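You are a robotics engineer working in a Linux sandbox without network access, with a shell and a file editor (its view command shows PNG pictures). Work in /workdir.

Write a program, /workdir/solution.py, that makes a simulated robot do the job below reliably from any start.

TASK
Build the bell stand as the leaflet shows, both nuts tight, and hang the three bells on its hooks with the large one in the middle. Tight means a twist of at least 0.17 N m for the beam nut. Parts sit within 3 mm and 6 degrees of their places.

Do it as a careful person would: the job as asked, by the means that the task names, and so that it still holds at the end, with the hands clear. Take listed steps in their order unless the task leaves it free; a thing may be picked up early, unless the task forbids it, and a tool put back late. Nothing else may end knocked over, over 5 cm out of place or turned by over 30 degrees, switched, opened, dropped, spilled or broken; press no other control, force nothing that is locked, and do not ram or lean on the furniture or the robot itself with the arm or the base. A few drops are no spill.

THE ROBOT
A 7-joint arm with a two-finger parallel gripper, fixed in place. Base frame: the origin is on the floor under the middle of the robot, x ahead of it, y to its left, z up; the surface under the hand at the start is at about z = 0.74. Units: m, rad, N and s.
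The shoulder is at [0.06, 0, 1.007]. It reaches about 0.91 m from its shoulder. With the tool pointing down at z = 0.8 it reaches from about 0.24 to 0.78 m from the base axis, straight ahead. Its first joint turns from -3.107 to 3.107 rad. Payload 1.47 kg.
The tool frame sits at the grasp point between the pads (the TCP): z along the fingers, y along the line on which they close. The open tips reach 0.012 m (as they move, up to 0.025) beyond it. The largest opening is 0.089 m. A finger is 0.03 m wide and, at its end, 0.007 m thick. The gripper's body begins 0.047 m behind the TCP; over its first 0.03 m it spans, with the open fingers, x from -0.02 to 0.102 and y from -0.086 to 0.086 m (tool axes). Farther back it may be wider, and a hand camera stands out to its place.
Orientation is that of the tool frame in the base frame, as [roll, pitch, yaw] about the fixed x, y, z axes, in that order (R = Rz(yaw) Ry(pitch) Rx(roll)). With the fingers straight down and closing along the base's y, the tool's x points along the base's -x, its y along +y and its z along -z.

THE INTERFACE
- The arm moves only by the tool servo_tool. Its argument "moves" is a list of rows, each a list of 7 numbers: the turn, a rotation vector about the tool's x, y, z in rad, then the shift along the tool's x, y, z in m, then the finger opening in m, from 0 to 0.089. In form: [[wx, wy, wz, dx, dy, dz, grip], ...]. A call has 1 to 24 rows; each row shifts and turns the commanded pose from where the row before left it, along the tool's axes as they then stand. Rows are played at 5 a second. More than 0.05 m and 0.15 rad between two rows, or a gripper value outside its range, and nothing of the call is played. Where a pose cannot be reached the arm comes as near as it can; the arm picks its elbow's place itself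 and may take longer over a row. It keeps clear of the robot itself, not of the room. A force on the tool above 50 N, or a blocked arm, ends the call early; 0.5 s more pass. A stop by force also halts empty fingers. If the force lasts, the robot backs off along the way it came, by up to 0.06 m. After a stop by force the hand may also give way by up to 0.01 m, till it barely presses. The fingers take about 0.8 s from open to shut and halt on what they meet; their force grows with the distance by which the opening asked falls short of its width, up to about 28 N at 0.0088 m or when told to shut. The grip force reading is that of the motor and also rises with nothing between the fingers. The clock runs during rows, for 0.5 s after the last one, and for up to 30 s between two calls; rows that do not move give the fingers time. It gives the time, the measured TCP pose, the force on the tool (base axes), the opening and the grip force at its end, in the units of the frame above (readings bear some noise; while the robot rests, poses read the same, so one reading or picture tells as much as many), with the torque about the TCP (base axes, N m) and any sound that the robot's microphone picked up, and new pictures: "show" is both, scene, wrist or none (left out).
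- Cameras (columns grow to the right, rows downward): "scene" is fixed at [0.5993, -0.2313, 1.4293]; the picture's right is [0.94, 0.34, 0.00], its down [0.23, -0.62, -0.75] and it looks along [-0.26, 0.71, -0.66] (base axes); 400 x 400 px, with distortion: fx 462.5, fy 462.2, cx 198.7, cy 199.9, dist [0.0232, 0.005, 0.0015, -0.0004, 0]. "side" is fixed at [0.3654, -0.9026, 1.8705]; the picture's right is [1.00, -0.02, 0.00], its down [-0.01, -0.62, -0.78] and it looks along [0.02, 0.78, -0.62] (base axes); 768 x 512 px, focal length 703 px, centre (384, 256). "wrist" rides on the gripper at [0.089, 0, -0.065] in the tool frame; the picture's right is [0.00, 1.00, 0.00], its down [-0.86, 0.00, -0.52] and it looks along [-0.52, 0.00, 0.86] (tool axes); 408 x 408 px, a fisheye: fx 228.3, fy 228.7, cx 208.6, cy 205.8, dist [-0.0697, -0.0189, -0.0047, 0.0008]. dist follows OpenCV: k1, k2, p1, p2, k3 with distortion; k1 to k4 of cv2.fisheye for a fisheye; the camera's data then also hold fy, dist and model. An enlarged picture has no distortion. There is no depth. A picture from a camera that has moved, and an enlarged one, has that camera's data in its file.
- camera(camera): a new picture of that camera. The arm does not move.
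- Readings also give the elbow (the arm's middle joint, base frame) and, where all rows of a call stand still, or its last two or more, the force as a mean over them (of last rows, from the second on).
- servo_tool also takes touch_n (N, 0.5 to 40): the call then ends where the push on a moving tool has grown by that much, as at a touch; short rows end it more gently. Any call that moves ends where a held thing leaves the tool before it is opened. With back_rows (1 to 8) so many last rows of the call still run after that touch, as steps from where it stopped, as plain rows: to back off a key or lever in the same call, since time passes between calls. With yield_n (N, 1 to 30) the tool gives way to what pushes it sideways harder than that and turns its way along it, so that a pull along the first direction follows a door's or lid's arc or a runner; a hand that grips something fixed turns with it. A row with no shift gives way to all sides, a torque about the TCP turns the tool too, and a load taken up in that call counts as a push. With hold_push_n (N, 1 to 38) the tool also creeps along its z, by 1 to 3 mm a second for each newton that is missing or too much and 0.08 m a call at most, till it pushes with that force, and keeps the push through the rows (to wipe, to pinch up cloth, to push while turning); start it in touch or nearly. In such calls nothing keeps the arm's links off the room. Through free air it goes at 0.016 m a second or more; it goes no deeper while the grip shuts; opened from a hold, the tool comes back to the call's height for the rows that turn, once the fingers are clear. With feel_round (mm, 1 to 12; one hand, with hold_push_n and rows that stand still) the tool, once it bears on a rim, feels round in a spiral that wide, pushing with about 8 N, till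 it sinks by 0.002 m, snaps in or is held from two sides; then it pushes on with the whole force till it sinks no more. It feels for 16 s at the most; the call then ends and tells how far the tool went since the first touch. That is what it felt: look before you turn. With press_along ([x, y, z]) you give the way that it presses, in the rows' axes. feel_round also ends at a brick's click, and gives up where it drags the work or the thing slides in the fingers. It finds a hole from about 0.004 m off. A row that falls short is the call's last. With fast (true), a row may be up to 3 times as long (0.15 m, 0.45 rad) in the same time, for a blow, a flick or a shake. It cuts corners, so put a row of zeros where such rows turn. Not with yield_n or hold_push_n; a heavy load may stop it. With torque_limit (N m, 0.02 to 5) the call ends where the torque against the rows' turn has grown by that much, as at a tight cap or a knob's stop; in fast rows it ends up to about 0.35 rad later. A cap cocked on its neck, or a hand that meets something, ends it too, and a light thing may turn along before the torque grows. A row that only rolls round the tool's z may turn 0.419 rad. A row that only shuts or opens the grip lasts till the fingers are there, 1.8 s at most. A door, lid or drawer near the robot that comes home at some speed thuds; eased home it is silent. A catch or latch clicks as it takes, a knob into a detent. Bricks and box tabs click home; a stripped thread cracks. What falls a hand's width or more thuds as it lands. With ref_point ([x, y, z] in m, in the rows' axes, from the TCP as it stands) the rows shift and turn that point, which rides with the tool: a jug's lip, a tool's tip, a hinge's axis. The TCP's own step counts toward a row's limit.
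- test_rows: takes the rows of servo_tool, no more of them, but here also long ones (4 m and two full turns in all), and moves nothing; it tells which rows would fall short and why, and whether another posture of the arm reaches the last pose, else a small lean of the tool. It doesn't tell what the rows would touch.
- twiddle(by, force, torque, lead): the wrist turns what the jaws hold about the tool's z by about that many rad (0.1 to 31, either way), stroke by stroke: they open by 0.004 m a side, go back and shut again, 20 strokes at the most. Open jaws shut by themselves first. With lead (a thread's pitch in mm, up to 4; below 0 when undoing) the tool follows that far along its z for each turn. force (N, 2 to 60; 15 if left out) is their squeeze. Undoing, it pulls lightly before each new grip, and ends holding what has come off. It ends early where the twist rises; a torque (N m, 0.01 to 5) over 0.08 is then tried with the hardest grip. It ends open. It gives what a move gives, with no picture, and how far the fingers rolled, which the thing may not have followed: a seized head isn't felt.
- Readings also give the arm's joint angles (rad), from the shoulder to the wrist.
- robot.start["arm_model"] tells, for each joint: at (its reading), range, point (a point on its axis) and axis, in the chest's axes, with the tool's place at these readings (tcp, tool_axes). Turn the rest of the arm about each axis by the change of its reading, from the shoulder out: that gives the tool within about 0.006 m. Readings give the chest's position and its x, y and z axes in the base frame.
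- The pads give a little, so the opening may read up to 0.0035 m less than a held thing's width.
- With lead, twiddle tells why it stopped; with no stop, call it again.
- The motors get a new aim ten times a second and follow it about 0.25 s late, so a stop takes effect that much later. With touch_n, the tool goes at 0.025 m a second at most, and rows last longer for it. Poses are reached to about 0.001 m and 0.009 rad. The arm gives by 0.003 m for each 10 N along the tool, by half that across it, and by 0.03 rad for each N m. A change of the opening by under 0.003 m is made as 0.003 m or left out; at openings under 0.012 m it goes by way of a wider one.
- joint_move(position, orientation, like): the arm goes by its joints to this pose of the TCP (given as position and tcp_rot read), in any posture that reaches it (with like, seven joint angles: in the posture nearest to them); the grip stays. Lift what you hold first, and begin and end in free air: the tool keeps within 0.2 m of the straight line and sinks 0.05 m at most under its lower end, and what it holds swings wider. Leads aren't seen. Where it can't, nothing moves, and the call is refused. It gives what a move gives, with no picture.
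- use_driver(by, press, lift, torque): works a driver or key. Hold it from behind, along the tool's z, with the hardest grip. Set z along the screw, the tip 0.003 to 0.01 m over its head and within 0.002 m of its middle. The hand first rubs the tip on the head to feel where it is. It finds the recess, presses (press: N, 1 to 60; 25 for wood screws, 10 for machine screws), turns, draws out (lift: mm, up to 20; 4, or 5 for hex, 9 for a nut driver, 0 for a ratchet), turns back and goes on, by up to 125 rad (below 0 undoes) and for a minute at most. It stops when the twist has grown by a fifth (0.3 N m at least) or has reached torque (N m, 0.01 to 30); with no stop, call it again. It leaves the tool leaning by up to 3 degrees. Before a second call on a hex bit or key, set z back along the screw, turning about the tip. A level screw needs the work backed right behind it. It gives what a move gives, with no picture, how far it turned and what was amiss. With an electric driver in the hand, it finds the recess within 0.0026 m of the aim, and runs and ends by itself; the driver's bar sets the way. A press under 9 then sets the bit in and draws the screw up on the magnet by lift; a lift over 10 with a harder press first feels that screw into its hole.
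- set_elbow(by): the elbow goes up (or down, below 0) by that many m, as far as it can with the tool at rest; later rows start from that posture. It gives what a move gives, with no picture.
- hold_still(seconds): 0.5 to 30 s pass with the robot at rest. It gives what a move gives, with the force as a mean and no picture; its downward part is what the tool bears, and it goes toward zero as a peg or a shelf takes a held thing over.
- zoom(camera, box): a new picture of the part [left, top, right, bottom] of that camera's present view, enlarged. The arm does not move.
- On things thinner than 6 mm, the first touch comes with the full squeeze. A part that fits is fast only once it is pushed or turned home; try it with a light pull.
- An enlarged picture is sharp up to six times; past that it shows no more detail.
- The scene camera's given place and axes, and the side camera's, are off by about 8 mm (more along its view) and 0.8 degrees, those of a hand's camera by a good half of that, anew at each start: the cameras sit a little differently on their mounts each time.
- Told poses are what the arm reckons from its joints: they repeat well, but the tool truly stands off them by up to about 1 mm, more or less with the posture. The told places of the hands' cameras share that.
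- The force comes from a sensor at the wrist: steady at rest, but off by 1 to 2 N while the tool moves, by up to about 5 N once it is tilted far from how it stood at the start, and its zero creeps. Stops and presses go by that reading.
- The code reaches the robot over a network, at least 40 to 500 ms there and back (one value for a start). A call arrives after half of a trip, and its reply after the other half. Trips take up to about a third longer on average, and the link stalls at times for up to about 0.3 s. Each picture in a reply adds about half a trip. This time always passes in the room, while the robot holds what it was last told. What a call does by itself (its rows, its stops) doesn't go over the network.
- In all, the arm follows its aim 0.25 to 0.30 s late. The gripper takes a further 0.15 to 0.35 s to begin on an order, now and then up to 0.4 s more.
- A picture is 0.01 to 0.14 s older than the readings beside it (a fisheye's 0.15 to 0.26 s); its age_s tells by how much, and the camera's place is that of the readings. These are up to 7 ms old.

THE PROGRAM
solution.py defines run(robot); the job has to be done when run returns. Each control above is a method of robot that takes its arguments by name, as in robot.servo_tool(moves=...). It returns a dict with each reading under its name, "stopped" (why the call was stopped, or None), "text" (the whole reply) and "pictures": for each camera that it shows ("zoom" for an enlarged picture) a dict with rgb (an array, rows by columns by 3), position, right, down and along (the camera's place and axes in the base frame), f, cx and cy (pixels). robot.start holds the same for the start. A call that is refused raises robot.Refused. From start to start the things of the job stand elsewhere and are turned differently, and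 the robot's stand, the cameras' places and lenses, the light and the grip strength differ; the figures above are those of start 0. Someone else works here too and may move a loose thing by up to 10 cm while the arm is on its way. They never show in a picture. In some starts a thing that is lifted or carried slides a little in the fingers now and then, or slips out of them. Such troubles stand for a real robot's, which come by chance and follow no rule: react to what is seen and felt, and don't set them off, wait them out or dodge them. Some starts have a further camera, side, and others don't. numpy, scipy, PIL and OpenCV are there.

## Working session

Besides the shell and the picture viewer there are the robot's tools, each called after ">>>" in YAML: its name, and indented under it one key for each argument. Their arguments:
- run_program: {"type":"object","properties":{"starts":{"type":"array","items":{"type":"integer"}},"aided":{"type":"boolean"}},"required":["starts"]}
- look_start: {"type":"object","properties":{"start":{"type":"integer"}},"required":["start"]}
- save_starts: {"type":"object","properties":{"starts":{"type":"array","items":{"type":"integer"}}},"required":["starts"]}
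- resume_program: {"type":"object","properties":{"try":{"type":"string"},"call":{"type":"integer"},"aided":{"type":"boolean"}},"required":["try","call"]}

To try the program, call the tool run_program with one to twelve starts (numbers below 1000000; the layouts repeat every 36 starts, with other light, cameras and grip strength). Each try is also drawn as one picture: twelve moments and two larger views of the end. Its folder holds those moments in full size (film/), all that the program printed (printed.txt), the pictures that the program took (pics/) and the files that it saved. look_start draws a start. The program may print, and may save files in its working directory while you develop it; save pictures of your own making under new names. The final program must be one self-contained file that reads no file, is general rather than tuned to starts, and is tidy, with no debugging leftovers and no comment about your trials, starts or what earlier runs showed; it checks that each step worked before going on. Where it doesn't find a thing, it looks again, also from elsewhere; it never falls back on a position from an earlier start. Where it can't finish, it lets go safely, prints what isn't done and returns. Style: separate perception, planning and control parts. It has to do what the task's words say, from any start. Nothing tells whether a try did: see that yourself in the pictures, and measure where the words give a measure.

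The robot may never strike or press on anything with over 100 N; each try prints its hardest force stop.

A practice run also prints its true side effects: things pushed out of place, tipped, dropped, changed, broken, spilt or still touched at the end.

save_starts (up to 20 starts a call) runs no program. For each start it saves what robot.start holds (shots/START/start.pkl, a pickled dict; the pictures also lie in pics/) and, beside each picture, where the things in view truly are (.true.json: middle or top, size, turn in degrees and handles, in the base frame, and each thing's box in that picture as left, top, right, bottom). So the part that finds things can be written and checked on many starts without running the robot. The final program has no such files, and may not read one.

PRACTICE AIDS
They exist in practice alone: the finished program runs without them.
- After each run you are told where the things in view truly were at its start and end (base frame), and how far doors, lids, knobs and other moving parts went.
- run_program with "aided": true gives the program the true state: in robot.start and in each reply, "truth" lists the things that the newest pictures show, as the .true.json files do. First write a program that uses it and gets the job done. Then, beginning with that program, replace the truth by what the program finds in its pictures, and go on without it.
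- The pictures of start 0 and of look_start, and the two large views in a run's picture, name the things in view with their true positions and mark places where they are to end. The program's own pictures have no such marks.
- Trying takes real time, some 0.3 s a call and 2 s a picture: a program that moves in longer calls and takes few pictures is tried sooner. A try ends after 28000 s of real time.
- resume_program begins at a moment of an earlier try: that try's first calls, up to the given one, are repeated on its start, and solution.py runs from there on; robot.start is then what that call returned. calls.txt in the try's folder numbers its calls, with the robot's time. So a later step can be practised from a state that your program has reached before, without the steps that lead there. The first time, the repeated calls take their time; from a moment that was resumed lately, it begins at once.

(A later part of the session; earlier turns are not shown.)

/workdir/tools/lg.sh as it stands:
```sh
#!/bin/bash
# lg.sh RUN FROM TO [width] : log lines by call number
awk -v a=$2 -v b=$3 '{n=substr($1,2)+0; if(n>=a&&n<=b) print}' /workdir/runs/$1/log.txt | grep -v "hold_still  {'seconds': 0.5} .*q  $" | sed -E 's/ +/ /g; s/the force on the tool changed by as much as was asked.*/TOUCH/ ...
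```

```bash
cd /workdir && grep -c blocked runs/029_*/log.txt; bash tools/lg.sh 029_start38 145 200 230 | head -90
```

```text
runs/029_start14/log.txt:0
runs/029_start38/log.txt:0
runs/029_start50/log.txt:0
runs/029_start58/log.txt:0
runs/029_start59/log.txt:0
runs/029_start60/log.txt:0
[145 213s] fit beam [ 0.92 155.3 ] moved [ 0.3 0.2 -0.1] [ 0. -0. -0.] [0.3102,0.453,0.889] yaw -27.6 tilt 0.0 ERR [-0.8,0.0,-1.0] true yaw -28.0 tilt 0
[145 213s] STEP ['first nut','second nut']
[145 213s] PLAN nut [0.139 0.447 0.751] 25 lean 45 -> [0.114 0.547 0.739] lean -47 cost 5.0 0.6s
[146 215s] joint_move [0.0775,0.4331,0.8772] F [-0.6,-1.1,0.5] T [0.08,-0.05,0.06] w 0.0179 0.1 q [1.31,0.1,0.57,2.33,-1.0,1.09,2.31] 
[147 216s] joint_move [0.0778,0.4335,0.8175] F [-0.4,-0.8,0.7] T [0.06,-0.01,0.06] w 0.0179 0.1 q [1.33,0.28,0.54,2.33,-1.15,1.07,2.48] 
[148 218s] servo_tool 3 [0.0778,0.4336,0.8177] F [-0.53,-0.84,0.82] T [0.05,0.0,0.06] w 0.0387 0.1 q [1.33,0.28,0.54,2.33,-1.15,1.07,2.48] 
[150 219s] scan gone [] missing [] 0.1s
[151 219s] fit nut [ 0.98 215. ] moved [ 0.2 -0.1 0.8] [ 0. -0. 0.1] [0.1396,0.4473,0.7513] yaw -166.8 tilt 92.2 ERR [-1.4,0.3,-0.7] true yaw -167.0 tilt 93
[152 220s] servo_tool 2 [0.0953,0.4369,0.8009] F [-0.5,-0.7,0.9] T [0.05,-0.01,0.04] w 0.0387 0.2 q [1.31,0.32,0.51,2.33,-1.22,1.04,2.51] 
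[153 223s] servo_tool 10 {'touch_n': 4.0} [0.1268,0.4453,0.7686] F [-0.6,-0.9,0.6] T [0.08,-0.04,0.06] w 0.0387 0.0 q [1.28,0.41,0.44,2.3,-1.34,0.99,2.56] 
[154 224s] servo_tool 3 [0.1267,0.4451,0.7687] F [-0.52,-1.07,0.75] T [0.08,-0.03,0.06] w 0.0243 28.1 q [1.28,0.41,0.44,2.3,-1.34,0.99,2.56] 
[154 224s] STEP held ['first nut','second nut']
[155 226s] servo_tool 5 {'touch_n': 12.0} [0.1269,0.4449,0.7885] F [-0.7,-0.9,-0.2] T [0.08,-0.06,0.04] w 0.0243 27.8 q [1.27,0.35,0.46,2.32,-1.3,0.99,2.51] 
[156 227s] hold_still {'seconds': 0.5} [0.1271,0.4446,0.7882] F [-0.59,-0.91,-0.16] T [0.08,-0.03,0.04] w 0.0243 28.0 q [1.27,0.35,0.46,2.32,-1.3,0.99,2.51] 
[157 227s] fit nut held [ 0.98 147. ] moved [-0.1 -0.1 0.4] [ 0.1 0.1 -0.1] [0.1403,0.4471,0.7703] yaw -166.8 tilt 92.3 ERR [-0.7,0.1,-1.7] true yaw -160.0 tilt 93
[157 227s] LOW [1,1,2,2,2,2,2,2,2,2,1,1,1,1,1,1,1,1,1,2,2,3,3,3,3,3,2] 0.3s
[158 230s] servo_tool 6 [0.1265,0.4625,0.7859] F [-0.6,-1.1,0.0] T [0.11,-0.03,0.09] w 0.0243 27.9 q [1.27,0.45,0.49,2.2,-1.26,1.1,1.85] 
[159 231s] servo_tool 6 [0.1258,0.48,0.7834] F [-0.2,-0.8,-0.2] T [0.11,-0.02,0.09] w 0.0243 27.3 q [1.28,0.55,0.52,2.06,-1.21,1.22,1.16] 
[160 233s] servo_tool 6 [0.1169,0.5092,0.7853] F [-0.7,-1.4,0.0] T [0.16,-0.04,0.13] w 0.0243 27.7 q [1.3,0.69,0.55,1.84,-1.15,1.38,0.43] 
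[161 235s] servo_tool 6 [0.1062,0.5409,0.7998] F [-1.3,-1.1,-0.2] T [0.16,-0.11,0.13] w 0.0243 27.6 q [1.34,0.83,0.59,1.57,-1.09,1.56,-0.33] 
[162 236s] servo_tool 3 [0.0978,0.5536,0.7894] F [-0.5,-1.1,0.4] T [0.17,0.02,0.13] w 0.0243 27.9 q [1.38,0.92,0.59,1.44,-1.09,1.62,-0.57] 
[163 237s] hold_still {'seconds': 0.5} [0.0976,0.5533,0.7892] F [-0.55,-1.22,0.23] T [0.17,0.0,0.13] w 0.0243 27.9 q [1.37,0.92,0.59,1.44,-1.09,1.62,-0.57] 
[164 237s] scan gone [] missing [] 0.1s
[165 237s] fit nut held [ 0.76 44.4 ] [0.48,0.65,0.66,0.76,0.7,0.64,0.6,0.15,0.12,0.61,0.06,0.61,0.51,0.61,0.69] moved [-6.4 -0.1 -0.5] [ 0.2 -0.6 -0. ] [0.1179,0.5465,0.7807] yaw -17.0 tilt 0.6 ERR [2.9,-1.5,4.7] true yaw 163.0 t
[165 237s] raise no place was found for the nut
[165 237s] STEP held ['first nut','second nut']
[166 237s] fit nut held [ 0.82 44.4 ] [0.82,0.83,0.72,0.69,0.67,0.65,0.81,0.64,0.28,0.65,0.21,0.6,0.65,0.59,0.74] moved [ 0.2 -0.2 -0.1] [ 0.2 0.2 -0.2] [0.1178,0.5465,0.7805] yaw -17.1 tilt 0.5 ERR [2.8,-1.5,4.5] true yaw 163.0 t
[166 237s] raise no place was found for the nut
[166 237s] STEP held ['first nut','second nut']
[167 237s] fit nut held [ 0.77 44.7 ] [0.77,0.72,0.67,0.68,0.68,0.65,0.75,0.62,0.29,0.63,0.2,0.62,0.67,0.58,0.67] moved [ 0.3 -0.1 -0.3] [ 0.1 0.2 -0. ] [0.1174,0.5465,0.7805] yaw -17.1 tilt 0.4 ERR [2.4,-1.5,4.5] true yaw 163.0 t
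[167 237s] raise no place was found for the nut
[167 237s] STEP held ['first nut','second nut']
[168 237s] fit nut held [ 0.73 44.1 ] [0.73,0.71,0.57,0.71,0.7,0.63,0.74,0.63,0.27,0.61,0.2,0.63,0.74,0.59,0.77] moved [ 1.1 -0.1 -0.9] [ 0.2 2. -0.3] [0.1166,0.5468,0.7803] yaw -17.0 tilt 1.9 ERR [1.6,-1.2,4.3] true yaw 163.0 til
[168 237s] raise no place was found for the nut
[168 237s] STEP held ['first nut','second nut']
[169 237s] fit nut held [ 0.72 45. ] [0.72,0.77,0.51,0.67,0.67,0.63,0.8,0.63,0.28,0.59,0.2,0.63,0.65,0.63,0.66] moved [ 0.7 -0.1 -0.6] [ 0.1 0.4 -0.1] [0.1158,0.547,0.7802] yaw -17.0 tilt 2.4 ERR [0.8,-1.0,4.2] true yaw 163.0 tilt
[169 237s] raise no place was found for the nut
[169 237s] STEP held ['first nut','second nut']
[170 237s] fit nut held [ 0.85 46.5 ] [0.74,0.77,0.64,0.69,0.67,0.61,0.85,0.59,0.28,0.63,0.19,0.61,0.74,0.59,0.67] moved [1.5 0.4 4.4] [-0.6 1.7 -0.3] [0.1185,0.5466,0.7761] yaw -16.3 tilt 4.0 ERR [3.5,-1.4,0.1] true yaw 163.0 til
[170 237s] ONWARD [0.116 0.544 0.741] cost 5.7 0.2s
[170 237s] LOW [3,3,3,3,3,3,2,2,2,2,2,2,1,2] 0.2s
[171 244s] servo_tool 6 [0.0968,0.5427,0.7958] F [-0.7,-0.6,0.2] T [0.05,0.0,0.03] w 0.0243 27.8 q [1.2,0.65,0.66,1.92,-1.33,1.24,-0.67] 
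[172 246s] servo_tool 6 [0.1022,0.5337,0.7867] F [-0.7,-0.3,-0.7] T [-0.01,-0.07,-0.04] w 0.0243 27.9 q [0.99,0.52,0.7,2.18,-1.61,0.84,-0.91] 
[173 247s] servo_tool 2 [0.1041,0.5337,0.7925] F [-0.4,-0.2,-0.4] T [-0.02,-0.03,-0.04] w 0.0243 28.2 q [0.95,0.48,0.7,2.2,-1.62,0.77,-1.0] 
[174 248s] hold_still {'seconds': 0.5} [0.104,0.5337,0.7923] F [-0.41,-0.26,-0.37] T [-0.01,-0.02,-0.03] w 0.0243 27.8 q [0.95,0.48,0.7,2.2,-1.62,0.77,-0.99] 
[176 248s] identify [0.167 0.467 0.759] None
[176 248s] scan gone [] missing [] 0.7s
[177 248s] fit nut held [ 1. 84.] moved [ 3. 0.2 -2.3] [-0.3 -3.5 0.9] [0.1151,0.5436,0.7769] yaw 42.9 tilt 8.4 ERR [-0.9,0.6,-0.1] true yaw -138.0 tilt 8
[178 250s] servo_tool 1 [0.108,0.5374,0.7881] F [-0.3,-0.3,-0.3] T [-0.01,-0.02,-0.02] w 0.0243 27.4 q [0.92,0.51,0.71,2.17,-1.55,0.74,-1.1] 
[179 252s] servo_tool 4 {'touch_n': 3.0} [0.1081,0.5374,0.7739] F [-0.2,-0.4,0.9] T [-0.02,-0.01,-0.02] w 0.0243 27.8 q [0.94,0.55,0.69,2.16,-1.6,0.75,-1.06] stopped in row 4: TOUCH
[180 253s] servo_tool 3 [0.108,0.5374,0.7739] F [-0.29,-0.33,0.57] T [-0.02,0.0,-0.01] w 0.0387 0.0 q [0.94,0.55,0.69,2.16,-1.6,0.75,-1.06] 
[181 257s] servo_tool 15 {'touch_n': 12.0} [0.0767,0.5094,0.8312] F [-0.2,-0.1,0.4] T [-0.04,-0.03,-0.04] w 0.0387 0.0 q [0.89,0.32,0.8,2.28,-1.37,0.73,-1.16] 
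[183 258s] fit nut [ 1. 246.] moved [-1.2 -1.8 0.4] [0. 0. 0.] [0.1159,0.5426,0.7564] yaw 43.5 tilt 0.0 ERR [-1.1,-0.4,-0.6] true yaw -137.0 tilt 0
[183 258s] STEP ['first nut','second nut']
[183 258s] PLAN nut [0.116 0.543 0.756] 25 lean 0 -> second nut lean 0 cost 1.9 0.2s
[184 261s] joint_move [0.1155,0.5433,0.8371] F [-0.1,0.3,0.3] T [-0.04,-0.02,-0.01] w 0.0387 0.0 q [1.38,0.41,0.09,1.9,-0.05,0.84,-0.06] 
[186 262s] scan gone [] missing [] 0.1s
[187 262s] fit nut [ 0.9 421.1] moved [ 0. 0.1 -0.2] [-0. -0. 0.] [0.116,0.5427,0.7562] yaw 43.5 tilt 0.0 ERR [-1.0,-0.3,-0.8] true yaw -137.0 tilt 0
[188 263s] servo_tool 2 [0.1163,0.5432,0.8126] F [0.0,0.3,0.2] T [-0.05,-0.01,-0.01] w 0.0387 0.1 q 
[189 266s] servo_tool 10 {'touch_n': 4.0} [0.1157,0.5432,0.7662] F [-0.1,0.4,0.1] T [-0.06,-0.01,-0.01] w 0.0387 0.0 q 
[190 268s] servo_tool 3 [0.1157,0.5432,0.7662] F [0.08,0.31,0.19] T [-0.04,-0.01,-0.01] w 0.025 27.5 q 
[190 268s] STEP held ['first nut','second nut']
[191 269s] servo_tool 5 {'touch_n': 12.0} [0.116,0.5431,0.7862] F [0.1,0.3,-0.6] T [-0.04,0.0,0.0] w 0.025 27.6 q 
[193 270s] fit nut held [ 0.98 221. ] moved [-0.2 -0.1 -0. ] [ 0.2 0. -0.1] [0.1161,0.5424,0.7754] yaw 43.6 tilt 0.2 ERR [-0.9,-0.6,-0.6] true yaw -137.0 tilt 0
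[193 270s] LOW [1,1,1,1,1,1,1,1,1,1,1,1,1,6,7,9,16,17,17,17,17] 0.3s
[194 272s] servo_tool 6 [0.1226,0.5422,0.7784] F [0.1,0.2,-0.7] T [-0.03,-0.01,-0.01] w 0.025 28.0 q 
[195 274s] servo_tool 6 [0.1323,0.5439,0.7786] F [-0.1,0.2,-0.7] T [-0.03,-0.03,-0.02] w 0.025 28.6 q [1.14,0.55,0.32,1.91,-0.26,0.72,-1.22] 
[196 277s] servo_tool 12 [0.2025,0.5209,0.9346] F [-0.3,0.4,-0.9] T [-0.05,-0.06,-0.01] w 0.025 28.5 q [0.94,0.28,0.41,1.81,-0.13,1.07,-1.55] 
[197 278s] servo_tool 3 [0.2329,0.511,0.9344] F [-0.1,0.3,-0.4] T [-0.04,-0.01,0.0] w 0.025 28.0 q [0.89,0.27,0.39,1.82,-0.12,1.07,-1.61] 
[198 280s] hold_still {'seconds': 0.5} [0.233,0.5112,0.9344] F [0.02,0.27,-0.49] T [-0.04,0.0,-0.01] w 0.025 27.9 q [0.89,0.27,0.39,1.82,-0.12,1.07,-1.61] 
[199 280s] scan gone [] missing [] 0.1s
[200 280s] fit base [ 0.94 106.8 ] moved [-0.1 -0.5 0. ] [-0.1 0. -0.1] [0.3174,0.4668,0.812] yaw 152.3 tilt 0.1 ERR [-0.6,-0.2,-1.0] true yaw -28.0 tilt 0
```

```bash
cd /workdir && cat tools/ev.sh; bash tools/ev.sh 029_start58 130 900 200 | head -170
```

```text
#!/bin/bash
# ev.sh RUN [FROM TO] [width]: main events only
awk -v a=${2:-0} -v b=${3:-99999} '{n=substr($1,2)+0; if(n>=a&&n<=b) print}' /workdir/runs/$1/log.txt | grep -E "PLAN|raise|EXAMINE|ONWARD|BUG|NUDGE|BAD|left the tool|REFUSED|thud" | sed -E 's/ +/ /g; s/, /,/g; s/\[([0-9]+) [0-9]+s\]/\1/; s/\[[0-9.,]{30,}\]//; s/ [0-9.]+s$//; s/ F \[.* q / /' | cut -c1-${4:-150}
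147 PLAN nut [0.083 0.613 0.752] 25 lean -30 -> [0.183 0.613 0.74 ] lean 62 cost 4.4
177 fit nut BAD [ 0.15 419.9 ] [0.15,0.43,0.42] moved [-0.1 -0.9 0.2] [ 0. -0. 0.] [0.1831,0.6117,0.7571] yaw 14.6 tilt 0.0 ERR [0.1,-0.3,1.1] true yaw -165.0 tilt 180
196 EXAMINE nut 0.13 4 0.87 [0.183,0.611,0.7569] yaw 14.2 tilt 177.9 ERR [0.0,-1.0,0.9] true yaw -165.0 tilt 180 rel [ 60. 157. 17.]
211 EXAMINE nut 0.02 4 0.94 [0.1832,0.6111,0.7569] yaw 15.3 tilt 177.4 ERR [0.2,-0.9,0.9] true yaw -165.0 tilt 180 rel [ 60. 157. 17.]
211 PLAN nut [0.353 0.275 0.752] 25 lean -30 -> [0.128 0.525 0.74 ] lean 62 cost 6.7
223 ONWARD [0.079 0.625 0.74 ] cost 8.4
238 PLAN nut [0.079 0.624 0.757] 25 lean 0 -> first nut lean 0 cost 2.3
292 PLAN nut [0.183 0.611 0.757] 25 lean 0 -> [0.182 0.611 0.774] lean 0 cost 4.6
312 PLAN nut [0.184 0.611 0.757] 25 lean 30 -> [0.183 0.611 0.774] lean 30 cost 5.0
332 PLAN nut [0.186 0.61 0.757] 25 lean 0 -> [0.185 0.61 0.774] lean 0 cost 5.7
353 PLAN nut [0.187 0.611 0.757] 25 lean -30 -> [0.187 0.611 0.774] lean -30 cost 5.0
373 PLAN nut [0.187 0.611 0.757] 25 lean 0 -> [0.186 0.611 0.774] lean 0 cost 6.1
394 PLAN nut [0.187 0.611 0.757] 25 lean 0 -> [0.187 0.611 0.774] lean 0 cost 4.3
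414 PLAN nut [0.188 0.611 0.757] 25 lean 0 -> [0.187 0.611 0.774] lean 0 cost 5.5
435 PLAN nut [0.188 0.611 0.757] 25 lean -15 -> [0.171 0.613 0.78 ] lean 72 cost 6.0
445 ONWARD [0.188 0.61 0.774] cost 7.5
456 PLAN nut [0.188 0.609 0.757] 25 lean 0 -> [0.188 0.609 0.774] lean 0 cost 5.2
476 PLAN nut [0.189 0.61 0.757] 25 lean 30 -> [0.189 0.61 0.774] lean 30 cost 5.8
496 PLAN nut [0.188 0.611 0.757] 25 lean 0 -> [0.188 0.611 0.774] lean 0 cost 6.3
520 PLAN nut [0.188 0.61 0.757] 25 lean 0 -> [0.188 0.609 0.774] lean 0 cost 4.4
540 PLAN nut [0.188 0.609 0.757] 25 lean 0 -> [0.188 0.609 0.774] lean 0 cost 5.9
561 PLAN nut [0.189 0.609 0.757] 25 lean -15 -> [0.172 0.608 0.78 ] lean 72 cost 4.7
571 ONWARD [0.189 0.61 0.774] cost 5.0
582 PLAN nut [0.189 0.609 0.757] 25 lean -30 -> [0.189 0.609 0.774] lean -30 cost 5.5
603 PLAN nut [0.193 0.607 0.757] 25 lean 32 -> [0.176 0.609 0.772] lean -59 cost 4.1
607 fit nut BAD [ 0.37 414. ] [0.37,0.33,0.0] moved [-2. 0.9 -0.8] [ 0. -0. 5.7] [0.191,0.6076,0.756] yaw -120.8 tilt 176.2 ERR [1.0,-1.4,0.0] true yaw -23.0 tilt 180
623 EXAMINE nut 0.13 4 0.89 [0.1891,0.6079,0.7569] yaw 162.5 tilt 176.0 ERR [-0.9,-1.1,0.9] true yaw -23.0 tilt 180 rel [ 63. 150. 17.]
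639 EXAMINE nut 0.02 4 0.93 [0.1895,0.6077,0.7569] yaw -102.7 tilt 178.6 ERR [-0.5,-1.3,0.9] true yaw -23.0 tilt 180 rel [ 63. 150. 17.]
639 PLAN nut [0.189 0.608 0.757] drag 34 lean 20 -> [0.19 0.608 0.774] lean 20 cost 7.1
653 PLAN nut [0.189 0.607 0.757] drag 34 lean 0 -> [0.189 0.608 0.774] lean 0 cost 6.4
666 PLAN nut [0.189 0.607 0.757] drag 34 lean 0 -> [0.189 0.608 0.774] lean 0 cost 7.6
680 PLAN nut [0.189 0.607 0.757] 25 lean 15 -> [0.189 0.607 0.774] lean 15 cost 5.0
702 PLAN nut [0.189 0.607 0.757] drag 34 lean 20 -> [0.189 0.608 0.774] lean 20 cost 7.2
716 PLAN nut [0.188 0.607 0.757] 25 lean -15 -> [0.188 0.607 0.774] lean -15 cost 7.0
738 PLAN nut [0.188 0.607 0.757] 25 lean 0 -> [0.188 0.607 0.774] lean 0 cost 4.5
758 PLAN nut [0.188 0.606 0.757] 25 lean 0 -> [0.189 0.606 0.774] lean 0 cost 4.8
778 PLAN nut [0.189 0.605 0.757] 25 lean 0 -> [0.189 0.605 0.774] lean 0 cost 5.9
799 PLAN nut [0.188 0.604 0.757] 25 lean 0 -> [0.188 0.604 0.774] lean 0 cost 5.2
819 PLAN nut [0.188 0.604 0.757] 25 lean -15 -> [0.171 0.601 0.781] lean 73 cost 5.7
851 fit nut BAD [ 0.02 342. ] [0.02,0.01,0.03] moved [-0.1 0.3 0. ] [-0. 0. -0.9] [0.1881,0.6045,0.78] yaw 11.1 tilt 91.8 ERR [-3.9,-5.5,29.0] true yaw 125.0 tilt 123
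853 PLAN nut [0.193 0.609 0.75 ] 25 lean 30 -> [0.176 0.607 0.753] lean 61 cost 7.6
876 PLAN nut [0.192 0.608 0.752] 25 lean 30 -> [0.188 0.608 0.742] lean -50 cost 7.5
```

```bash
cd /workdir && bash tools/lg.sh 029_start58 145 178 250 | head -60; grep -n "identify" runs/029_start58/log.txt | head -20 | cut -c1-250
```

```text
[145 241s] servo_tool 15 {'touch_n': 12.0} [0.2396,0.4464,0.9756] F [0.0,0.0,-0.2] T [0.02,0.0,0.02] w 0.018 0.1 q 
[147 242s] fit beam [ 0.95 142.2 ] moved [ 0.1 -0.8 -0.2] [-0. 0. 0.] [0.2395,0.4677,0.8897] yaw -135.5 tilt 0.1 ERR [0.5,-0.3,-0.3] true yaw -136.0 tilt 0
[147 242s] STEP ['first nut','second nut']
[147 242s] PLAN nut [0.083 0.613 0.752] 25 lean -30 -> [0.183 0.613 0.74 ] lean 62 cost 4.4 1.1s
[148 245s] joint_move [0.1392,0.564,0.9201] F [-0.5,-0.2,-0.7] T [0.05,-0.08,0.04] w 0.018 0.0 q [1.29,0.41,0.3,1.67,-0.47,1.16,-0.13] 
[149 247s] joint_move [0.0394,0.6249,0.8311] F [-0.3,0.4,-0.5] T [-0.06,-0.06,-0.02] w 0.018 0.0 q [1.56,0.92,0.37,1.13,-0.74,1.48,-0.83] 
[150 249s] servo_tool 3 [0.0397,0.6251,0.831] F [-0.29,0.54,-0.41] T [-0.04,-0.06,-0.02] w 0.0387 0.1 q [1.56,0.92,0.37,1.13,-0.74,1.48,-0.83] 
[152 250s] scan gone [] missing [] 0.1s
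[153 250s] fit nut [ 0.81 402.8 ] [0.81,0.8,0.81] moved [ 0.8 1.9 -0.5] [0.1 0.4 6.7] [0.0834,0.6126,0.7516] yaw 171.1 tilt 91.7 ERR [-10.6,1.6,-0.4] true yaw -9.0 tilt 93
[154 252s] servo_tool 2 [0.0506,0.6182,0.8115] F [-0.8,-0.4,0.3] T [0.04,-0.07,0.05] w 0.0387 0.1 q [1.48,0.86,0.42,1.32,-0.82,1.34,-0.86] 
[155 254s] servo_tool 10 {'touch_n': 4.0} [0.0735,0.6145,0.7697] F [-0.4,0.2,0.4] T [-0.02,-0.01,0.01] w 0.0387 0.1 q [1.45,0.9,0.39,1.36,-0.85,1.25,-0.84] 
[156 256s] servo_tool 3 [0.0733,0.6146,0.77] F [-0.3,0.22,0.42] T [-0.01,-0.01,0.01] w 0.0249 23.1 q [1.45,0.9,0.39,1.36,-0.85,1.25,-0.84] 
[156 256s] STEP held ['first nut','second nut']
[157 258s] servo_tool 5 {'touch_n': 12.0} [0.0741,0.615,0.7903] F [-0.3,0.4,-1.0] T [-0.04,-0.01,-0.03] w 0.0249 23.5 q [1.44,0.87,0.4,1.36,-0.83,1.28,-0.86] 
[158 259s] hold_still {'seconds': 0.5} [0.0739,0.615,0.7902] F [-0.53,0.25,-1.03] T [0.01,-0.05,0.0] w 0.0249 23.0 q [1.44,0.87,0.4,1.36,-0.83,1.28,-0.86] 
[159 259s] fit nut held [ 0.85 298.3 ] [0.85,0.81,0.82,0.84,0.89,0.9,0.9,0.08,0.05,0.89,0.01,0.85,0.89,0.82,0.44] moved [ 0.3 -0.6 0.7] [0.5 3.7 0.7] [0.0839,0.6133,0.772] yaw 170.2 tilt 87.9 ERR [-11.1,1.3,0.0] true yaw -1.0 tilt 93
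[159 259s] LOW [1,1,2,2,2,2,2,2,2,2,2,1,1,1,2,2,2,1,1,1,1,1,1,1,1,1,1,1,2] 0.2s
[160 262s] servo_tool 6 [0.0869,0.6133,0.7865] F [-0.6,0.1,-0.9] T [0.0,-0.06,0.0] w 0.0249 23.1 q 
[161 263s] joint_move [0.0867,0.6139,0.7875] F [-0.2,-0.1,-0.8] T [0.03,-0.02,0.02] w 0.0249 22.8 q [1.49,0.86,0.35,1.41,-0.95,1.28,-0.12] 
[162 265s] servo_tool 6 [0.0999,0.6122,0.7853] F [-0.2,0.1,-0.9] T [0.01,0.0,0.0] w 0.0249 22.8 q 
[163 266s] joint_move [0.0999,0.6125,0.7846] F [-0.6,0.3,-0.5] T [-0.02,-0.03,-0.03] w 0.0249 22.3 q [1.48,0.87,0.39,1.46,-1.11,1.31,0.64] 
[164 268s] servo_tool 6 [0.1138,0.6109,0.7871] F [-0.2,-0.1,-1.1] T [0.04,-0.04,0.03] w 0.0249 22.9 q 
[165 270s] servo_tool 6 [0.1283,0.6087,0.7835] F [-0.5,0.0,-0.7] T [0.01,-0.01,0.0] w 0.0249 23.1 q 
[166 271s] joint_move [0.1287,0.6086,0.7831] F [-0.8,0.2,-0.8] T [0.01,-0.04,-0.03] w 0.0249 23.0 q [1.52,0.82,0.29,1.63,-1.36,1.26,2.13] 
[167 272s] joint_move [0.1282,0.609,0.7831] F [-0.6,-0.2,-0.7] T [0.02,-0.01,0.02] w 0.0249 22.8 q [1.46,0.84,0.38,1.63,-1.41,1.31,2.13] 
[168 274s] servo_tool 5 [0.166,0.6081,0.7886] F [-0.8,0.1,-0.6] T [-0.01,-0.02,-0.02] w 0.0249 23.2 q [1.42,0.8,0.34,1.69,-1.47,1.24,2.37] 
[169 275s] hold_still {'seconds': 0.5} [0.166,0.6081,0.7883] F [-0.79,0.18,-0.64] T [-0.01,-0.03,-0.02] w 0.0249 22.6 q [1.42,0.8,0.34,1.69,-1.47,1.24,2.37] 
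[170 275s] scan gone [] missing [] 0.1s
[171 275s] fit nut held [ 0.81 351.7 ] [0.81,0.82,0.84,0.78,0.79,0.83,0.78,0.78,0.84,0.31,0.79,0.84,0.84,0.78,0.84] moved [ 0.1 -0. -0. ] [-0. 0.3 0.1] [0.1828,0.6115,0.7768] yaw 14.5 tilt 0.4 ERR [-0.2,-0.5,10.8] true yaw -165.0 tilt 179
[172 277s] servo_tool 1 [0.1664,0.6082,0.7835] F [-0.8,0.1,-0.4] T [0.0,-0.01,-0.02] w 0.0249 22.8 q [1.42,0.81,0.34,1.69,-1.47,1.24,2.37] 
[173 279s] servo_tool 4 {'touch_n': 3.0} [0.1666,0.6081,0.7789] F [-0.4,0.2,0.0] T [0.05,-0.06,0.02] w 0.0249 22.9 q [1.42,0.82,0.33,1.68,-1.48,1.23,2.37] stopped in row 3: TOUCH
[174 280s] servo_tool 3 [0.1666,0.6081,0.7789] F [-0.47,-0.13,-0.12] T [0.04,-0.04,0.03] w 0.0393 0.1 q [1.42,0.82,0.33,1.68,-1.48,1.23,2.37] 
[175 284s] servo_tool 15 {'touch_n': 12.0} [0.1085,0.5939,0.8167] F [-0.3,0.2,-0.2] T [0.01,-0.03,-0.04] w 0.0393 0.1 q [1.49,0.73,0.39,1.72,-1.38,1.33,2.36] 
[177 285s] fit nut BAD [ 0.15 419.9 ] [0.15,0.43,0.42] moved [-0.1 -0.9 0.2] [ 0. -0. 0.] [0.1831,0.6117,0.7571] yaw 14.6 tilt 0.0 ERR [0.1,-0.3,1.1] true yaw -165.0 tilt 180
7:[13 14s] identify [0.172 0.75  0.76 ] None
8:[13 14s] identify [0.177 0.748 0.76 ] None
9:[13 14s] identify [0.258 0.46  0.76 ] ('base', '[0.2556, 0.4574, 0.8228] yaw 43.7 tilt 0.0 ERR [5.6, -0.6, 9.8] true yaw 44.0 tilt 0', array([  0.99, 168.  ]))
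26:[43 65s] identify [0.491 0.303 0.76 ] ('small bell', '[0.4888, 0.3088, 0.7698] yaw 114.3 tilt 0.1 ERR [-0.2, -1.2, -0.2] true yaw 115.0 tilt 0', array([  0.81, 291.6 ]))
29:[47 71s] identify [0.185 0.667 0.76 ] None
30:[48 71s] identify [0.406 0.226 0.76 ] ('large bell', '[0.4009, 0.2259, 0.7745] yaw -120.2 tilt 0.1 ERR [-0.1, -1.1, -0.5] true yaw 60.0 tilt 0', array([  0.99, 408.9 ]))
31:[49 71s] identify [0.394 0.364 0.76 ] ('small bell', '[0.3911, 0.3657, 0.7696] yaw 50.6 tilt 0.0 ERR [0.1, -0.3, -0.4] true yaw 50.0 tilt 0', array([  0.79, 341.1 ]))
32:[50 71s] identify [0.098 0.603 0.76 ] ('nut', '[0.083, 0.6126, 0.752] yaw 164.4 tilt 92.1 ERR [-11.0, 1.6, -0.0] true yaw -9.0 tilt 93', array([  0.74, 162.  ]))
33:[51 71s] identify [0.36  0.273 0.76 ] ('nut', '[0.353, 0.2748, 0.7518] yaw 154.1 tilt 92.1 ERR [-1.0, -1.2, -0.2] true yaw 154.0 tilt 93', array([  0.87, 284.  ]))
36:[55 82s] identify [0.172 0.743 0.76 ] ('beam', '[0.1508, 0.7501, 0.7618] yaw -85.6 tilt 0.0 ERR [-0.2, -0.9, -0.2] true yaw -86.0 tilt 0', array([  0.94, 200.  ]))
37:[56 82s] identify [-0.071  0.578  0.76 ] ('pillar', '[-0.0274, 0.5614, 0.7918] yaw -0.0 tilt 0.0 ERR [-0.4, -0.6, -0.2] true yaw 94.0 tilt 0', array([  0.87, 212.  ]))
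38:[57 82s] identify [0.06  0.507 0.76 ] ('pillar', '[0.0884, 0.4978, 0.7918] yaw -0.0 tilt 0.0 ERR [-0.6, -1.2, -0.2] true yaw 47.0 tilt 0', array([  0.89, 221.  ]))
177:[179 285s] identify [0.186 0.612 0.76 ] None
232:[243 401s] identify [0.213 0.503 0.76 ] None
620:[596 1153s] identify [0.169 0.495 0.76 ] None
709:[695 1327s] identify [0.219 0.508 0.76 ] None
878:[853 1559s] identify [0.181 0.608 0.76 ] ('nut', '[0.1925, 0.6095, 0.7497] yaw 6.7 tilt 123.0 ERR [0.5, -0.5, -1.3] true yaw 125.0 tilt 123', array([  0.94, 408.  ]))
929:[898 1628s] identify [0.148 0.539 0.76 ] None
```

```bash
cd /workdir && sed -n 1,400p src/30_perception.py
```

```text
# ======================================================================================
# Perception
# ======================================================================================

WIDE_FOCAL, WIDE_SIZE, WIDE_CENTRE = 228.0, (640, 480), np.array([320.0, 280.0])

Match = namedtuple("Match", "view points pixels normals weights offsets backed tolerance")
Prior = namedtuple("Prior", "pose sigmas axes pivot")


def picture_pose(picture):
    axes = np.column_stack([picture["right"], picture["down"], picture["along"]])
    return frame(Rotation.from_matrix(axes).as_matrix(), picture["position"])


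class HandCamera:
    """The fisheye on the hand: its told mount and what calibration adds to that."""

    def __init__(self, start, arm):
        self.lens, self.arm = start["pictures"]["wrist"], arm
        axes = Rotation.from_matrix(np.array(start["arm_model"]["tool_axes"]).T).as_matrix()
        self.told_mount = inverse(frame(axes, start["position"])) @ picture_pose(self.lens)
        self.error = np.zeros(6)  # shift and turn
        self.tint = None
        grid = np.stack(np.meshgrid(*map(np.arange, WIDE_SIZE)), -1)
        self.wide_map = self.raw_pixels((grid - WIDE_CENTRE) / WIDE_FOCAL).astype(np.float32)
        size = np.array(self.lens["rgb"].shape[1::-1])
        self.wide_valid = (((self.wide_map > 2) & (self.wide_map < size - 3)).all(-1)
                           & (np.linalg.norm(self.wide_map - size / 2, axis=-1) < 0.51 * size[0]))

    @property
    def mount(self):
        return self.told_mount @ shift(self.error[:3]) @ spin(self.error[3:6])

    def raw_pixels(self, slopes):
        """Where lines of sight (x / z, y / z) fall in the fisheye's own picture."""
        lens = self.lens
        radius = np.linalg.norm(slopes, axis=-1, keepdims=True) + 1e-9
        theta = np.arctan(radius)
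        bent = theta * (1 + sum(k * theta ** (2 * i + 2) for i, k in enumerate(lens["dist"])))
        return slopes / radius * bent * (lens["f"], lens["fy"]) + (lens["cx"] - .5, lens["cy"] - .5)

    def zoom_box(self, tool, points):
        """The box of the fisheye's picture that holds the points, or None if they are outside."""
        local = apply(inverse(tool @ self.mount), points)
        local = local[local[:, 2] > 0.45 * np.linalg.norm(local, axis=1)]
        if not len(local):
            return None
        pixels = self.raw_pixels(local[:, :2] / local[:, 2:])
        middle, half = (pixels.min(0) + pixels.max(0)) / 2, np.ptp(pixels, axis=0) / 2
        half = np.maximum(half + 4, 28)
        size = self.lens["rgb"].shape[1::-1]
        low, high = np.clip(middle - half, 8, size), np.clip(middle + half, 0, np.array(size) - 8)
        return [int(v) for v in (*low, *high)] if (high - low > 15).all() else None


class View:
    """One picture of the hand camera, without distortion, with a map of how brassy it is."""

    def __init__(self, picture, camera, opening, joints):
        self.camera, self.opening, self.joints = camera, opening, joints
        self.told_tool = picture_pose(picture) @ inverse(camera.told_mount)
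        self.tool = camera.arm.amend(self.told_tool, joints)
        rgb = np.asarray(picture["rgb"], np.float32)
        if picture.get("model") == "fisheye":
            rgb = cv2.remap(rgb, camera.wide_map, None, cv2.INTER_LINEAR)
            self.focal, self.centre, valid = WIDE_FOCAL, WIDE_CENTRE, camera.wide_valid
        else:
            rgb = cv2.GaussianBlur(rgb, (0, 0), 0.8)
            self.focal = picture["f"]
            self.centre = np.array([picture["cx"], picture["cy"]]) - 0.5
            valid = np.ones(rgb.shape[:2], bool)
        self.size, self.valid = np.array(rgb.shape[1::-1]), valid
        self.free = valid & ~self.cover(self.behind_hand, 3 * MM)
        light = rgb.mean(2)
        usable = self.free if self.free.mean() > 0.05 else valid
        self.light = light / max(np.percentile(light[usable], 30), 10)
        yellow = (rgb[..., 1] - rgb[..., 2]) / (rgb[..., 1] + rgb[..., 2] + 20)
        self.tint = np.median(yellow[usable & (self.light < 1.1)])
        self.yellow = yellow - (self.tint if camera.tint is None else camera.tint)
        brass = np.maximum(np.clip((self.yellow - 0.03) / 0.08, 0, 1),
                           0.8 * np.clip((self.light - 1.8) / 0.6, 0, 1))
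        self.image = np.dstack([rgb, brass]).astype(np.float32)
        self.glaring = (light > 200) | (self.light > 2.6)

    @property
    def pose(self):
        return self.tool @ self.camera.mount

    def project(self, points):
        """Pixels and depths of points."""
        local = apply(inverse(self.pose), points)
        depth = local[..., 2]
        return self.focal * local[..., :2] / np.maximum(depth, 5 * MM)[..., None] + self.centre, depth

    def rays(self, pixels):
        slopes = (np.asarray(pixels) - self.centre) / self.focal
        return np.concatenate([slopes, np.ones_like(slopes[..., :1])], -1) @ self.pose[:3, :3].T

    def hit(self, pixel, height):
        """Where a pixel's line of sight meets a level plane, 3 m away at most."""
        eye, ray = self.pose[:3, 3], self.rays(pixel)
        return eye + ray * min((height - eye[2]) / min(ray[2], -1e-3), 3)

    def sample(self, image, pixels, outside=0):
        """An image's values at the nearest pixels."""
        cells = np.round(pixels).astype(int)
        inside = ((cells >= 0) & (cells < self.size)).all(-1)
        cells = np.clip(cells, 0, self.size - 1)
        return np.where(inside, image[cells[..., 1], cells[..., 0]], outside)

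    def behind_hand(self, points, margin=0.0):
        """Whether the fingers or the palm hide each point."""
        eye = self.camera.mount[:3, 3]
        way = apply(inverse(self.tool), points) - eye
        way[np.abs(way) < 1e-9] = 1e-9
        boxes = hand_boxes(self.opening)[:-2] + margin * np.array([[-1], [1]])
        crossing = (boxes - eye) / way[:, None, None]
        enter, leave = crossing.min(2).max(2), crossing.max(2).min(2)
        return ((enter < leave) & (enter < 1) & (leave > 0)).any(1)

    def cover(self, hides, *args):
        """The mask of the pixels where hides(points) holds for points far away."""
        grid = np.stack(np.meshgrid(*(np.arange(2, n + 2, 5) for n in self.size)), -1)
        hidden = hides(self.pose[:3, 3] + 2 * self.rays(grid.reshape(-1, 2)), *args)
        hidden = hidden.reshape(grid.shape[:2]).astype(np.float32)
        return cv2.resize(hidden, tuple(int(n) for n in self.size)) > 0.2


def paint(canvas, pixels, spans, values=None):
    """Fill the convex pieces of a projected shape."""
    fixed = np.round(np.clip(pixels, -4000, 4000) * 16).astype(np.int32)
    for k, (a, b) in enumerate(spans):
        value = 1 if values is None else float(values[k])
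        cv2.fillConvexPoly(canvas, cv2.convexHull(fixed[a:b]), value, shift=4)
    return canvas


class Scenery:
    """What else shows in a view: the depth of other parts, the hand and the leaflet."""

    def __init__(self, view, scene, parts=None):
        self.view, self.scene, self.leaflet = view, scene, leaflet_solid(scene.leaflet, 2 * MM)
        self.parts = list(scene.parts) if parts is None else parts
        self.depth = np.full(view.size[::-1], 9.0, np.float32)
        for part in self.parts:
            pixels, depth = view.project(apply(part.pose, part.shape.vertices))
            pieces = [(depth[a:b].mean(), (a, b)) for a, b in part.shape.spans if depth[a:b].min() > 0.01]
            if not pieces or (pixels.max(0) < 0).any() or (pixels.min(0) > view.size).any():
                continue
            depths, spans = zip(*sorted(pieces, reverse=True))
            self.depth = np.minimum(self.depth, paint(np.full_like(self.depth, 9), pixels, spans, depths))
        self.depth = cv2.erode(self.depth, np.ones((5, 5)))

    def test(self, points):
        """For each point, whether it is in sight, and whether something bright is behind it."""
        view = self.view
        pixels, depth = view.project(points)
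        other = view.sample(self.depth, pixels, 9)
        seen = view.sample(view.valid, pixels, False) & (depth > 0.02) & (other > depth + 0.02)
        seen &= ((pixels > 3) & (pixels < view.size - 4)).all(1) & ~view.behind_hand(points, 0.7 * MM)
        eye = view.pose[:3, 3]
        seen &= ~self.leaflet.hides(eye, points)
        return seen, (other < 8) | self.off_table(eye + 10 * (points - eye))

    def off_table(self, points):
        """Whether the line of sight to each far point ends on the leaflet or the wall."""
        eye, wall = self.view.pose[:3, 3], inverse(self.scene.wall)[0]
        way = points - eye
        ground = eye + way * ((self.scene.table - eye[2]) / np.minimum(way[:, 2:], -1e-3))
        return self.leaflet.hides(eye, points) | (ground @ wall[:3] + wall[3] > -3 * MM)

    def open_ground(self):
        """The mask of the pixels that show neither the hand, the leaflet, the wall nor a known part."""
        behind = cv2.dilate(self.view.cover(self.off_table).astype(np.uint8), np.ones((5, 5)))
        return self.view.free & (self.depth > 8) & (behind == 0)


def outline(view, shape, pose):
    """Points on a shape's outline in a view.

    Returns them in its own frame and as pixels, their normals, and which lie over its own body.
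    """
    pixels, depth = view.project(apply(pose, shape.vertices))
    low = np.maximum(pixels.min(0), 0) - 4
    extent = np.minimum(pixels.max(0), view.size) + 4 - low
    spans = [(a, b) for a, b in shape.spans if depth[a:b].min() > 0.01]
    if (extent < 9).any() or not spans:
        return np.zeros((0, 3)), np.zeros((0, 2)), np.zeros((0, 2)), np.zeros(0, bool)
    mask = paint(np.zeros((2 * extent[::-1] + 1).astype(int), np.uint8), 2 * (pixels - low), spans,
                 [1 + (a >= shape.head_start) for a, _ in spans])
    spacing = np.clip(extent.max() / 70, 1.5, 4)
    starts, ends, shares = [], [], []
    for a, b in spans:
        hull = a + cv2.convexHull(pixels[a:b].astype(np.float32), returnPoints=False)[:, 0]
        after = np.roll(hull, -1)
        lengths = np.linalg.norm(pixels[after] - pixels[hull], axis=1)
        run = np.concatenate([[0], np.cumsum(lengths)])
        at = np.arange(spacing / 2, run[-1], spacing)
        k = np.searchsorted(run, at) - 1
        starts.append(hull[k])
        ends.append(after[k])
        shares.append((at - run[k]) / lengths[k])
    i, j, share = map(np.concatenate, (starts, ends, shares))
    along = pixels[j] - pixels[i]
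    spots = pixels[i] + share[:, None] * along
    normals = along[:, ::-1] * (1, -1) / np.linalg.norm(along, axis=1, keepdims=True)
    keep = ((spots > 0) & (spots < view.size - 1)).all(1)
    in_front = (i >= shape.head_start) & (depth[i] < view.project(apply(pose, shape.centre))[1] - 8 * MM)
    for out in (0.9, 2.5):
        cells = np.clip(np.round(2 * (spots + out * normals - low)), 0, np.array(mask.shape[::-1]) - 1)
        beyond = mask[cells[:, 1].astype(int), cells[:, 0].astype(int)]
        keep &= beyond <= in_front
    share = share * depth[i] / (share * depth[i] + (1 - share) * depth[j])
    points = shape.vertices[i] + share[:, None] * (shape.vertices[j] - shape.vertices[i])
    return points[keep], spots[keep], normals[keep], beyond[keep] > 0


def match_edges(scenery, shape, pose, reach):
    """Look for the brass edge within reach pixels of each visible outline point."""
    view = scenery.view
    points, pixels, normals, inner = outline(view, shape, pose)
    seen, backed = scenery.test(apply(pose, points))
    seen &= (np.abs(points[:, 2] - shape.faint) > 1 * MM) | (pose[2, 2] < 0.7)
    points, pixels, normals, backed = (a[seen] for a in (points, pixels, normals, backed | inner))
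    if not len(points):
        return Match(view, points, pixels, normals, np.zeros(0), np.zeros(0), backed, 0.0)
    below, depth = view.project(apply(pose, points - 5 * MM * Z))
    backed |= (points[:, 2] < shape.skirt) & (((below - pixels) * normals).sum(1) > 0.7)
    steps = np.arange(-np.ceil(reach) - 3, np.ceil(reach) + 3.01, 0.5)
    probes = (pixels[:, None] + steps[:, None] * normals[:, None]).astype(np.float32)
    values = cv2.remap(view.image, probes, None, cv2.INTER_LINEAR, borderMode=cv2.BORDER_REPLICATE)
    change = values[:, 8:-4, :3] - values[:, 4:-8, :3]
    contrast = np.sqrt((change ** 2).mean(2) + 4 * (change[..., 1] - change[..., 2]) ** 2)
    leaving = np.clip(values[:, :-12, 3] - values[:, 12:, 3], 0, 1)
    leaving[backed] = 0.5
    peak = np.zeros(contrast.shape, bool)
    peak[:, 1:-1] = (contrast[:, 1:-1] >= contrast[:, :-2]) & (contrast[:, 1:-1] > contrast[:, 2:])
    strength = peak * contrast / (contrast + 15) * (0.05 + leaving)
    steps = steps[6:-6]
    best = (strength * np.exp(-0.5 * (steps / (0.7 * reach)) ** 2)).argmax(1).clip(1, len(steps) - 2)
    rows = np.arange(len(best))
    before, at, after = (contrast[rows, best + k] for k in (-1, 0, 1))
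    bend = np.minimum(before - 2 * at + after, -1e-6)
    offsets = steps[best] + 0.5 * np.clip(0.5 * (before - after) / bend, -1, 1)
    return Match(view, points, pixels + offsets[:, None] * normals, normals,
                 strength[rows, best], offsets, backed, np.maximum(0.4 * MM * view.focal / depth, 1.3))


def displaced(prior, change):
    """The prior's pose, shifted and turned about its pivot along its axes."""
    return shift(prior.axes @ change[:3]) @ spin(prior.axes @ change[3:], prior.pivot) @ prior.pose


def resting_prior(shape, pose, slide=15 * MM, height=0.5 * MM):
    """A part on a level surface slides and turns freely; one on its side also rolls."""
    centre = apply(pose, shape.centre)
    if pose[2, 2] > 0.9:
        turn = 1e-4 if shape.turned else 0.3
        return Prior(pose, np.array([slide, slide, height, 0.002, 0.002, turn]), np.eye(3), centre)
    along = unit(pose[:3, 2] * (1, 1, 0))
    axes = np.column_stack([along, np.cross(Z, along), Z])
    roll, pitch = (1e-4, 0.01) if shape.turned else (0.2, 0.04)
    return Prior(pose, np.array([slide, slide, height + 0.3 * MM, roll, pitch, 0.3]), axes, centre)


def held_priors(pose, tool):
    """A held part stays between the pads, but can slide along them and swing about the grip."""
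    pads, sigmas = apply(tool, 0.01 * Z), np.array([5 * MM, 0.4 * MM, 5 * MM, 0.02, 0.15, 0.03])
    slides = [shift((aside * tool[:3, 0] - sag * Z) * MM) for sag in (0, 9, 18) for aside in (0, -9, 9)]
    swings = [spin(swing * tool[:3, 1], pads) for swing in (0.3, -0.3, 0.6, -0.6)]
    return [Prior(change @ pose, sigmas, tool[:3, :3], pads) for change in slides + swings]


def seated_priors(part, seat):
    """A part on a rod has little play, but a nut may be at any height; a bell swings on its hook."""
    if part.kind in BELLS:
        sigmas = np.array([0.5 * MM, 3 * MM, 0.7 * MM, 0.08, 0.08, 0.2])
        return [Prior(part.pose, sigmas, seat[:3, :3], apply(seat, (RING_HEIGHT[part.kind] + 9 * MM) * Z))]
    rise, turn = 3 * MM if part.kind == "nut" else 1 * MM, 1e-4 if part.shape.turned else 0.01
    sigmas = np.array([1 * MM, 1 * MM, rise, 0.005, 0.005, turn])
    poses = [part.pose] + [shift(k * THREAD * Z) @ seat for k in (0, 1) if part.kind == "nut"]
    return [Prior(pose, sigmas, np.eye(3), apply(pose, part.shape.centre)) for pose in poses]


def fit_pose(sceneries, shape, prior, search):
    """Fit a shape's outline to the edges in some views, from up to search metres off.

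    Returns the pose and the last edge matches.
    """
    change, pose = np.zeros(6), prior.pose
    scales = [s.view.focal / max(s.view.project(apply(pose, shape.centre))[1], 0.05) for s in sceneries]
    for stage in (1, 0.7, 0.5, 0.3, 0.2, 0.1, 0, 0):
        reaches = [np.clip(stage * search * scale, 3, 45) for scale in scales]
        matches = [match_edges(s, shape, pose, reach) for s, reach in zip(sceneries, reaches)]
        for _ in range(3):
            normal, pull = np.diag(prior.sigmas ** -2.0), change * prior.sigmas ** -2.0
            for match, reach in zip(matches, reaches):
                view, points = match.view, apply(pose, match.points)
                pixels, depth = view.project(points)
                miss = ((pixels - match.pixels) * match.normals).sum(1)
                slope = np.column_stack([view.focal * match.normals,
                                         -((pixels - view.centre) * match.normals).sum(1)])
                slope = slope / depth[:, None] @ view.pose[:3, :3].T
                lever = points - prior.pivot - prior.axes @ change[:3]
                jacobian = np.hstack([slope @ prior.axes, np.cross(lever, slope) @ prior.axes])
                spread = reach / 3
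                weights = 0.3 * match.weights / (spread ** 2 + miss ** 2)
                normal += jacobian.T @ (jacobian * weights[:, None])
                pull += jacobian.T @ (weights * miss)
            change = change - np.linalg.solve(normal, pull)
            pose = displaced(prior, change)
    return pose, matches


def fit_ring(sceneries, shape, prior):
    """Fit a bell that is nearly at its prior's pose, but may be turned any way about its axis."""
    fits = [fit_pose(sceneries, shape, prior._replace(pose=prior.pose @ spin(turn * DEG * Z)), 3 * MM)
            for turn in range(0, 180, 20)]
    return max(fits, key=lambda fit: support(fit[1])[0])


def support(matches):
    """The share of an outline that has an edge where it should, and how many points tell so."""
    agree = total = 0.0
    for match in matches:
        trust = np.where(match.backed, 0.3, 1.0)
        agree += trust @ ((np.abs(match.offsets) < match.tolerance) & (match.weights > 0.08))
        total += trust.sum()
    return agree / max(total, 1.0), total


def brass_share(scenery, shape, pose):
    """How much of a shape is in sight, and how much of that looks like brass."""
    points = apply(pose, shape.points)
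    seen = scenery.test(points)[0]
    if not seen.any():
        return 0.0, 0.0
    view = scenery.view
    brass = cv2.dilate(view.image[..., 3], np.ones((3, 3)))
    return seen.mean(), (view.sample(brass, view.project(points[seen])[0]) > 0.35).mean()


def brass_patches(scenery):
    """Brass on the dark table that no known part explains, as (point, radius), largest first."""
    view, table = scenery.view, scenery.scene.table
    ground = scenery.open_ground & (cv2.erode(scenery.depth, np.ones((5, 5))) > 8)
    yellow = (view.yellow > 0.085) & ground
    brass = cv2.morphologyEx((yellow | (view.glaring & ground)).astype(np.uint8),
                             cv2.MORPH_CLOSE, np.ones((5, 5)))
    count, labels, stats, centres = cv2.connectedComponentsWithStats(brass)
    patches = []
    for k in range(1, count):
        point = view.hit(centres[k], table + 0.02)
        metres = view.project(point)[1] / view.focal
        area = stats[k, cv2.CC_STAT_AREA] * metres ** 2
        if area < 150 * MM ** 2 or np.linalg.norm(point[:2]) > 1.05 or metres > 2.3 * MM:
            continue
        patch = (labels == k).astype(np.uint8)
        rim = (cv2.dilate(patch, np.ones((9, 9))) > cv2.dilate(patch, np.ones((5, 5)))) & ground
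        if rim.any() and (view.light[rim] < 1.6).mean() > 0.5:
            radius = np.linalg.norm(np.argwhere(patch)[:, ::-1] - centres[k], axis=1).max() * metres
            if radius < 0.3 and view.light[patch > 0].max() > 1.8 and yellow[patch > 0].mean() > 0.1:
                patches.append((area, point, radius))
    return [patch[1:] for patch in sorted(patches, key=lambda patch: -patch[0])]


def guess_poses(scenery, point, kinds, each=3):
    """For each kind, the resting poses whose silhouettes best cover the brass round a point."""
    view, table = scenery.view, scenery.scene.table
    pixel, depth = view.project(point)
    scale = min(1.0, depth / view.focal / (0.9 * MM))
    ground = scenery.open_ground.astype(np.float32)
    brass = view.image[..., 3] * ground * ((view.yellow > 0.03) | view.glaring)
    ground, brass = (cv2.resize(image.astype(np.float32), None, fx=scale, fy=scale,
                                interpolation=cv2.INTER_AREA) for image in (ground, brass))
    count, labels = cv2.connectedComponents((cv2.dilate(brass, np.ones((3, 3))) > 0.5).astype(np.uint8))
    if count < 2:
        return []
    cells = np.argwhere(labels)
    nearness = np.exp(-((cells[:, ::-1] - pixel * scale) ** 2).sum(1) / (2 * 15 ** 2))
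    brass = brass * (labels == np.bincount(labels[labels > 0], nearness + 1e-9).argmax())
    area, pad = brass.sum(), 40
    ground, brass = (np.pad(image, pad) for image in (ground, brass))
    guesses = []
    for kind in kinds:
        shape, scored = SHAPES[kind], []
        for rest in shape.rests:
            height = apply(rest, shape.points.mean(0))
            middle = view.hit(pixel, table + height[2])
            pose = shift(middle - height) @ rest
            pixels = view.project(apply(pose, shape.vertices))[0] * scale
            low = pixels.min(0) - 1
            size = (pixels.max(0) + 2 - low).astype(int)[::-1]
            if (size >= brass.shape).any():
                continue
            mask = paint(np.zeros(size, np.float32), pixels - low, shape.spans)
            if not 0.15 * area < mask.sum() < 2.5 * area:
                continue
```

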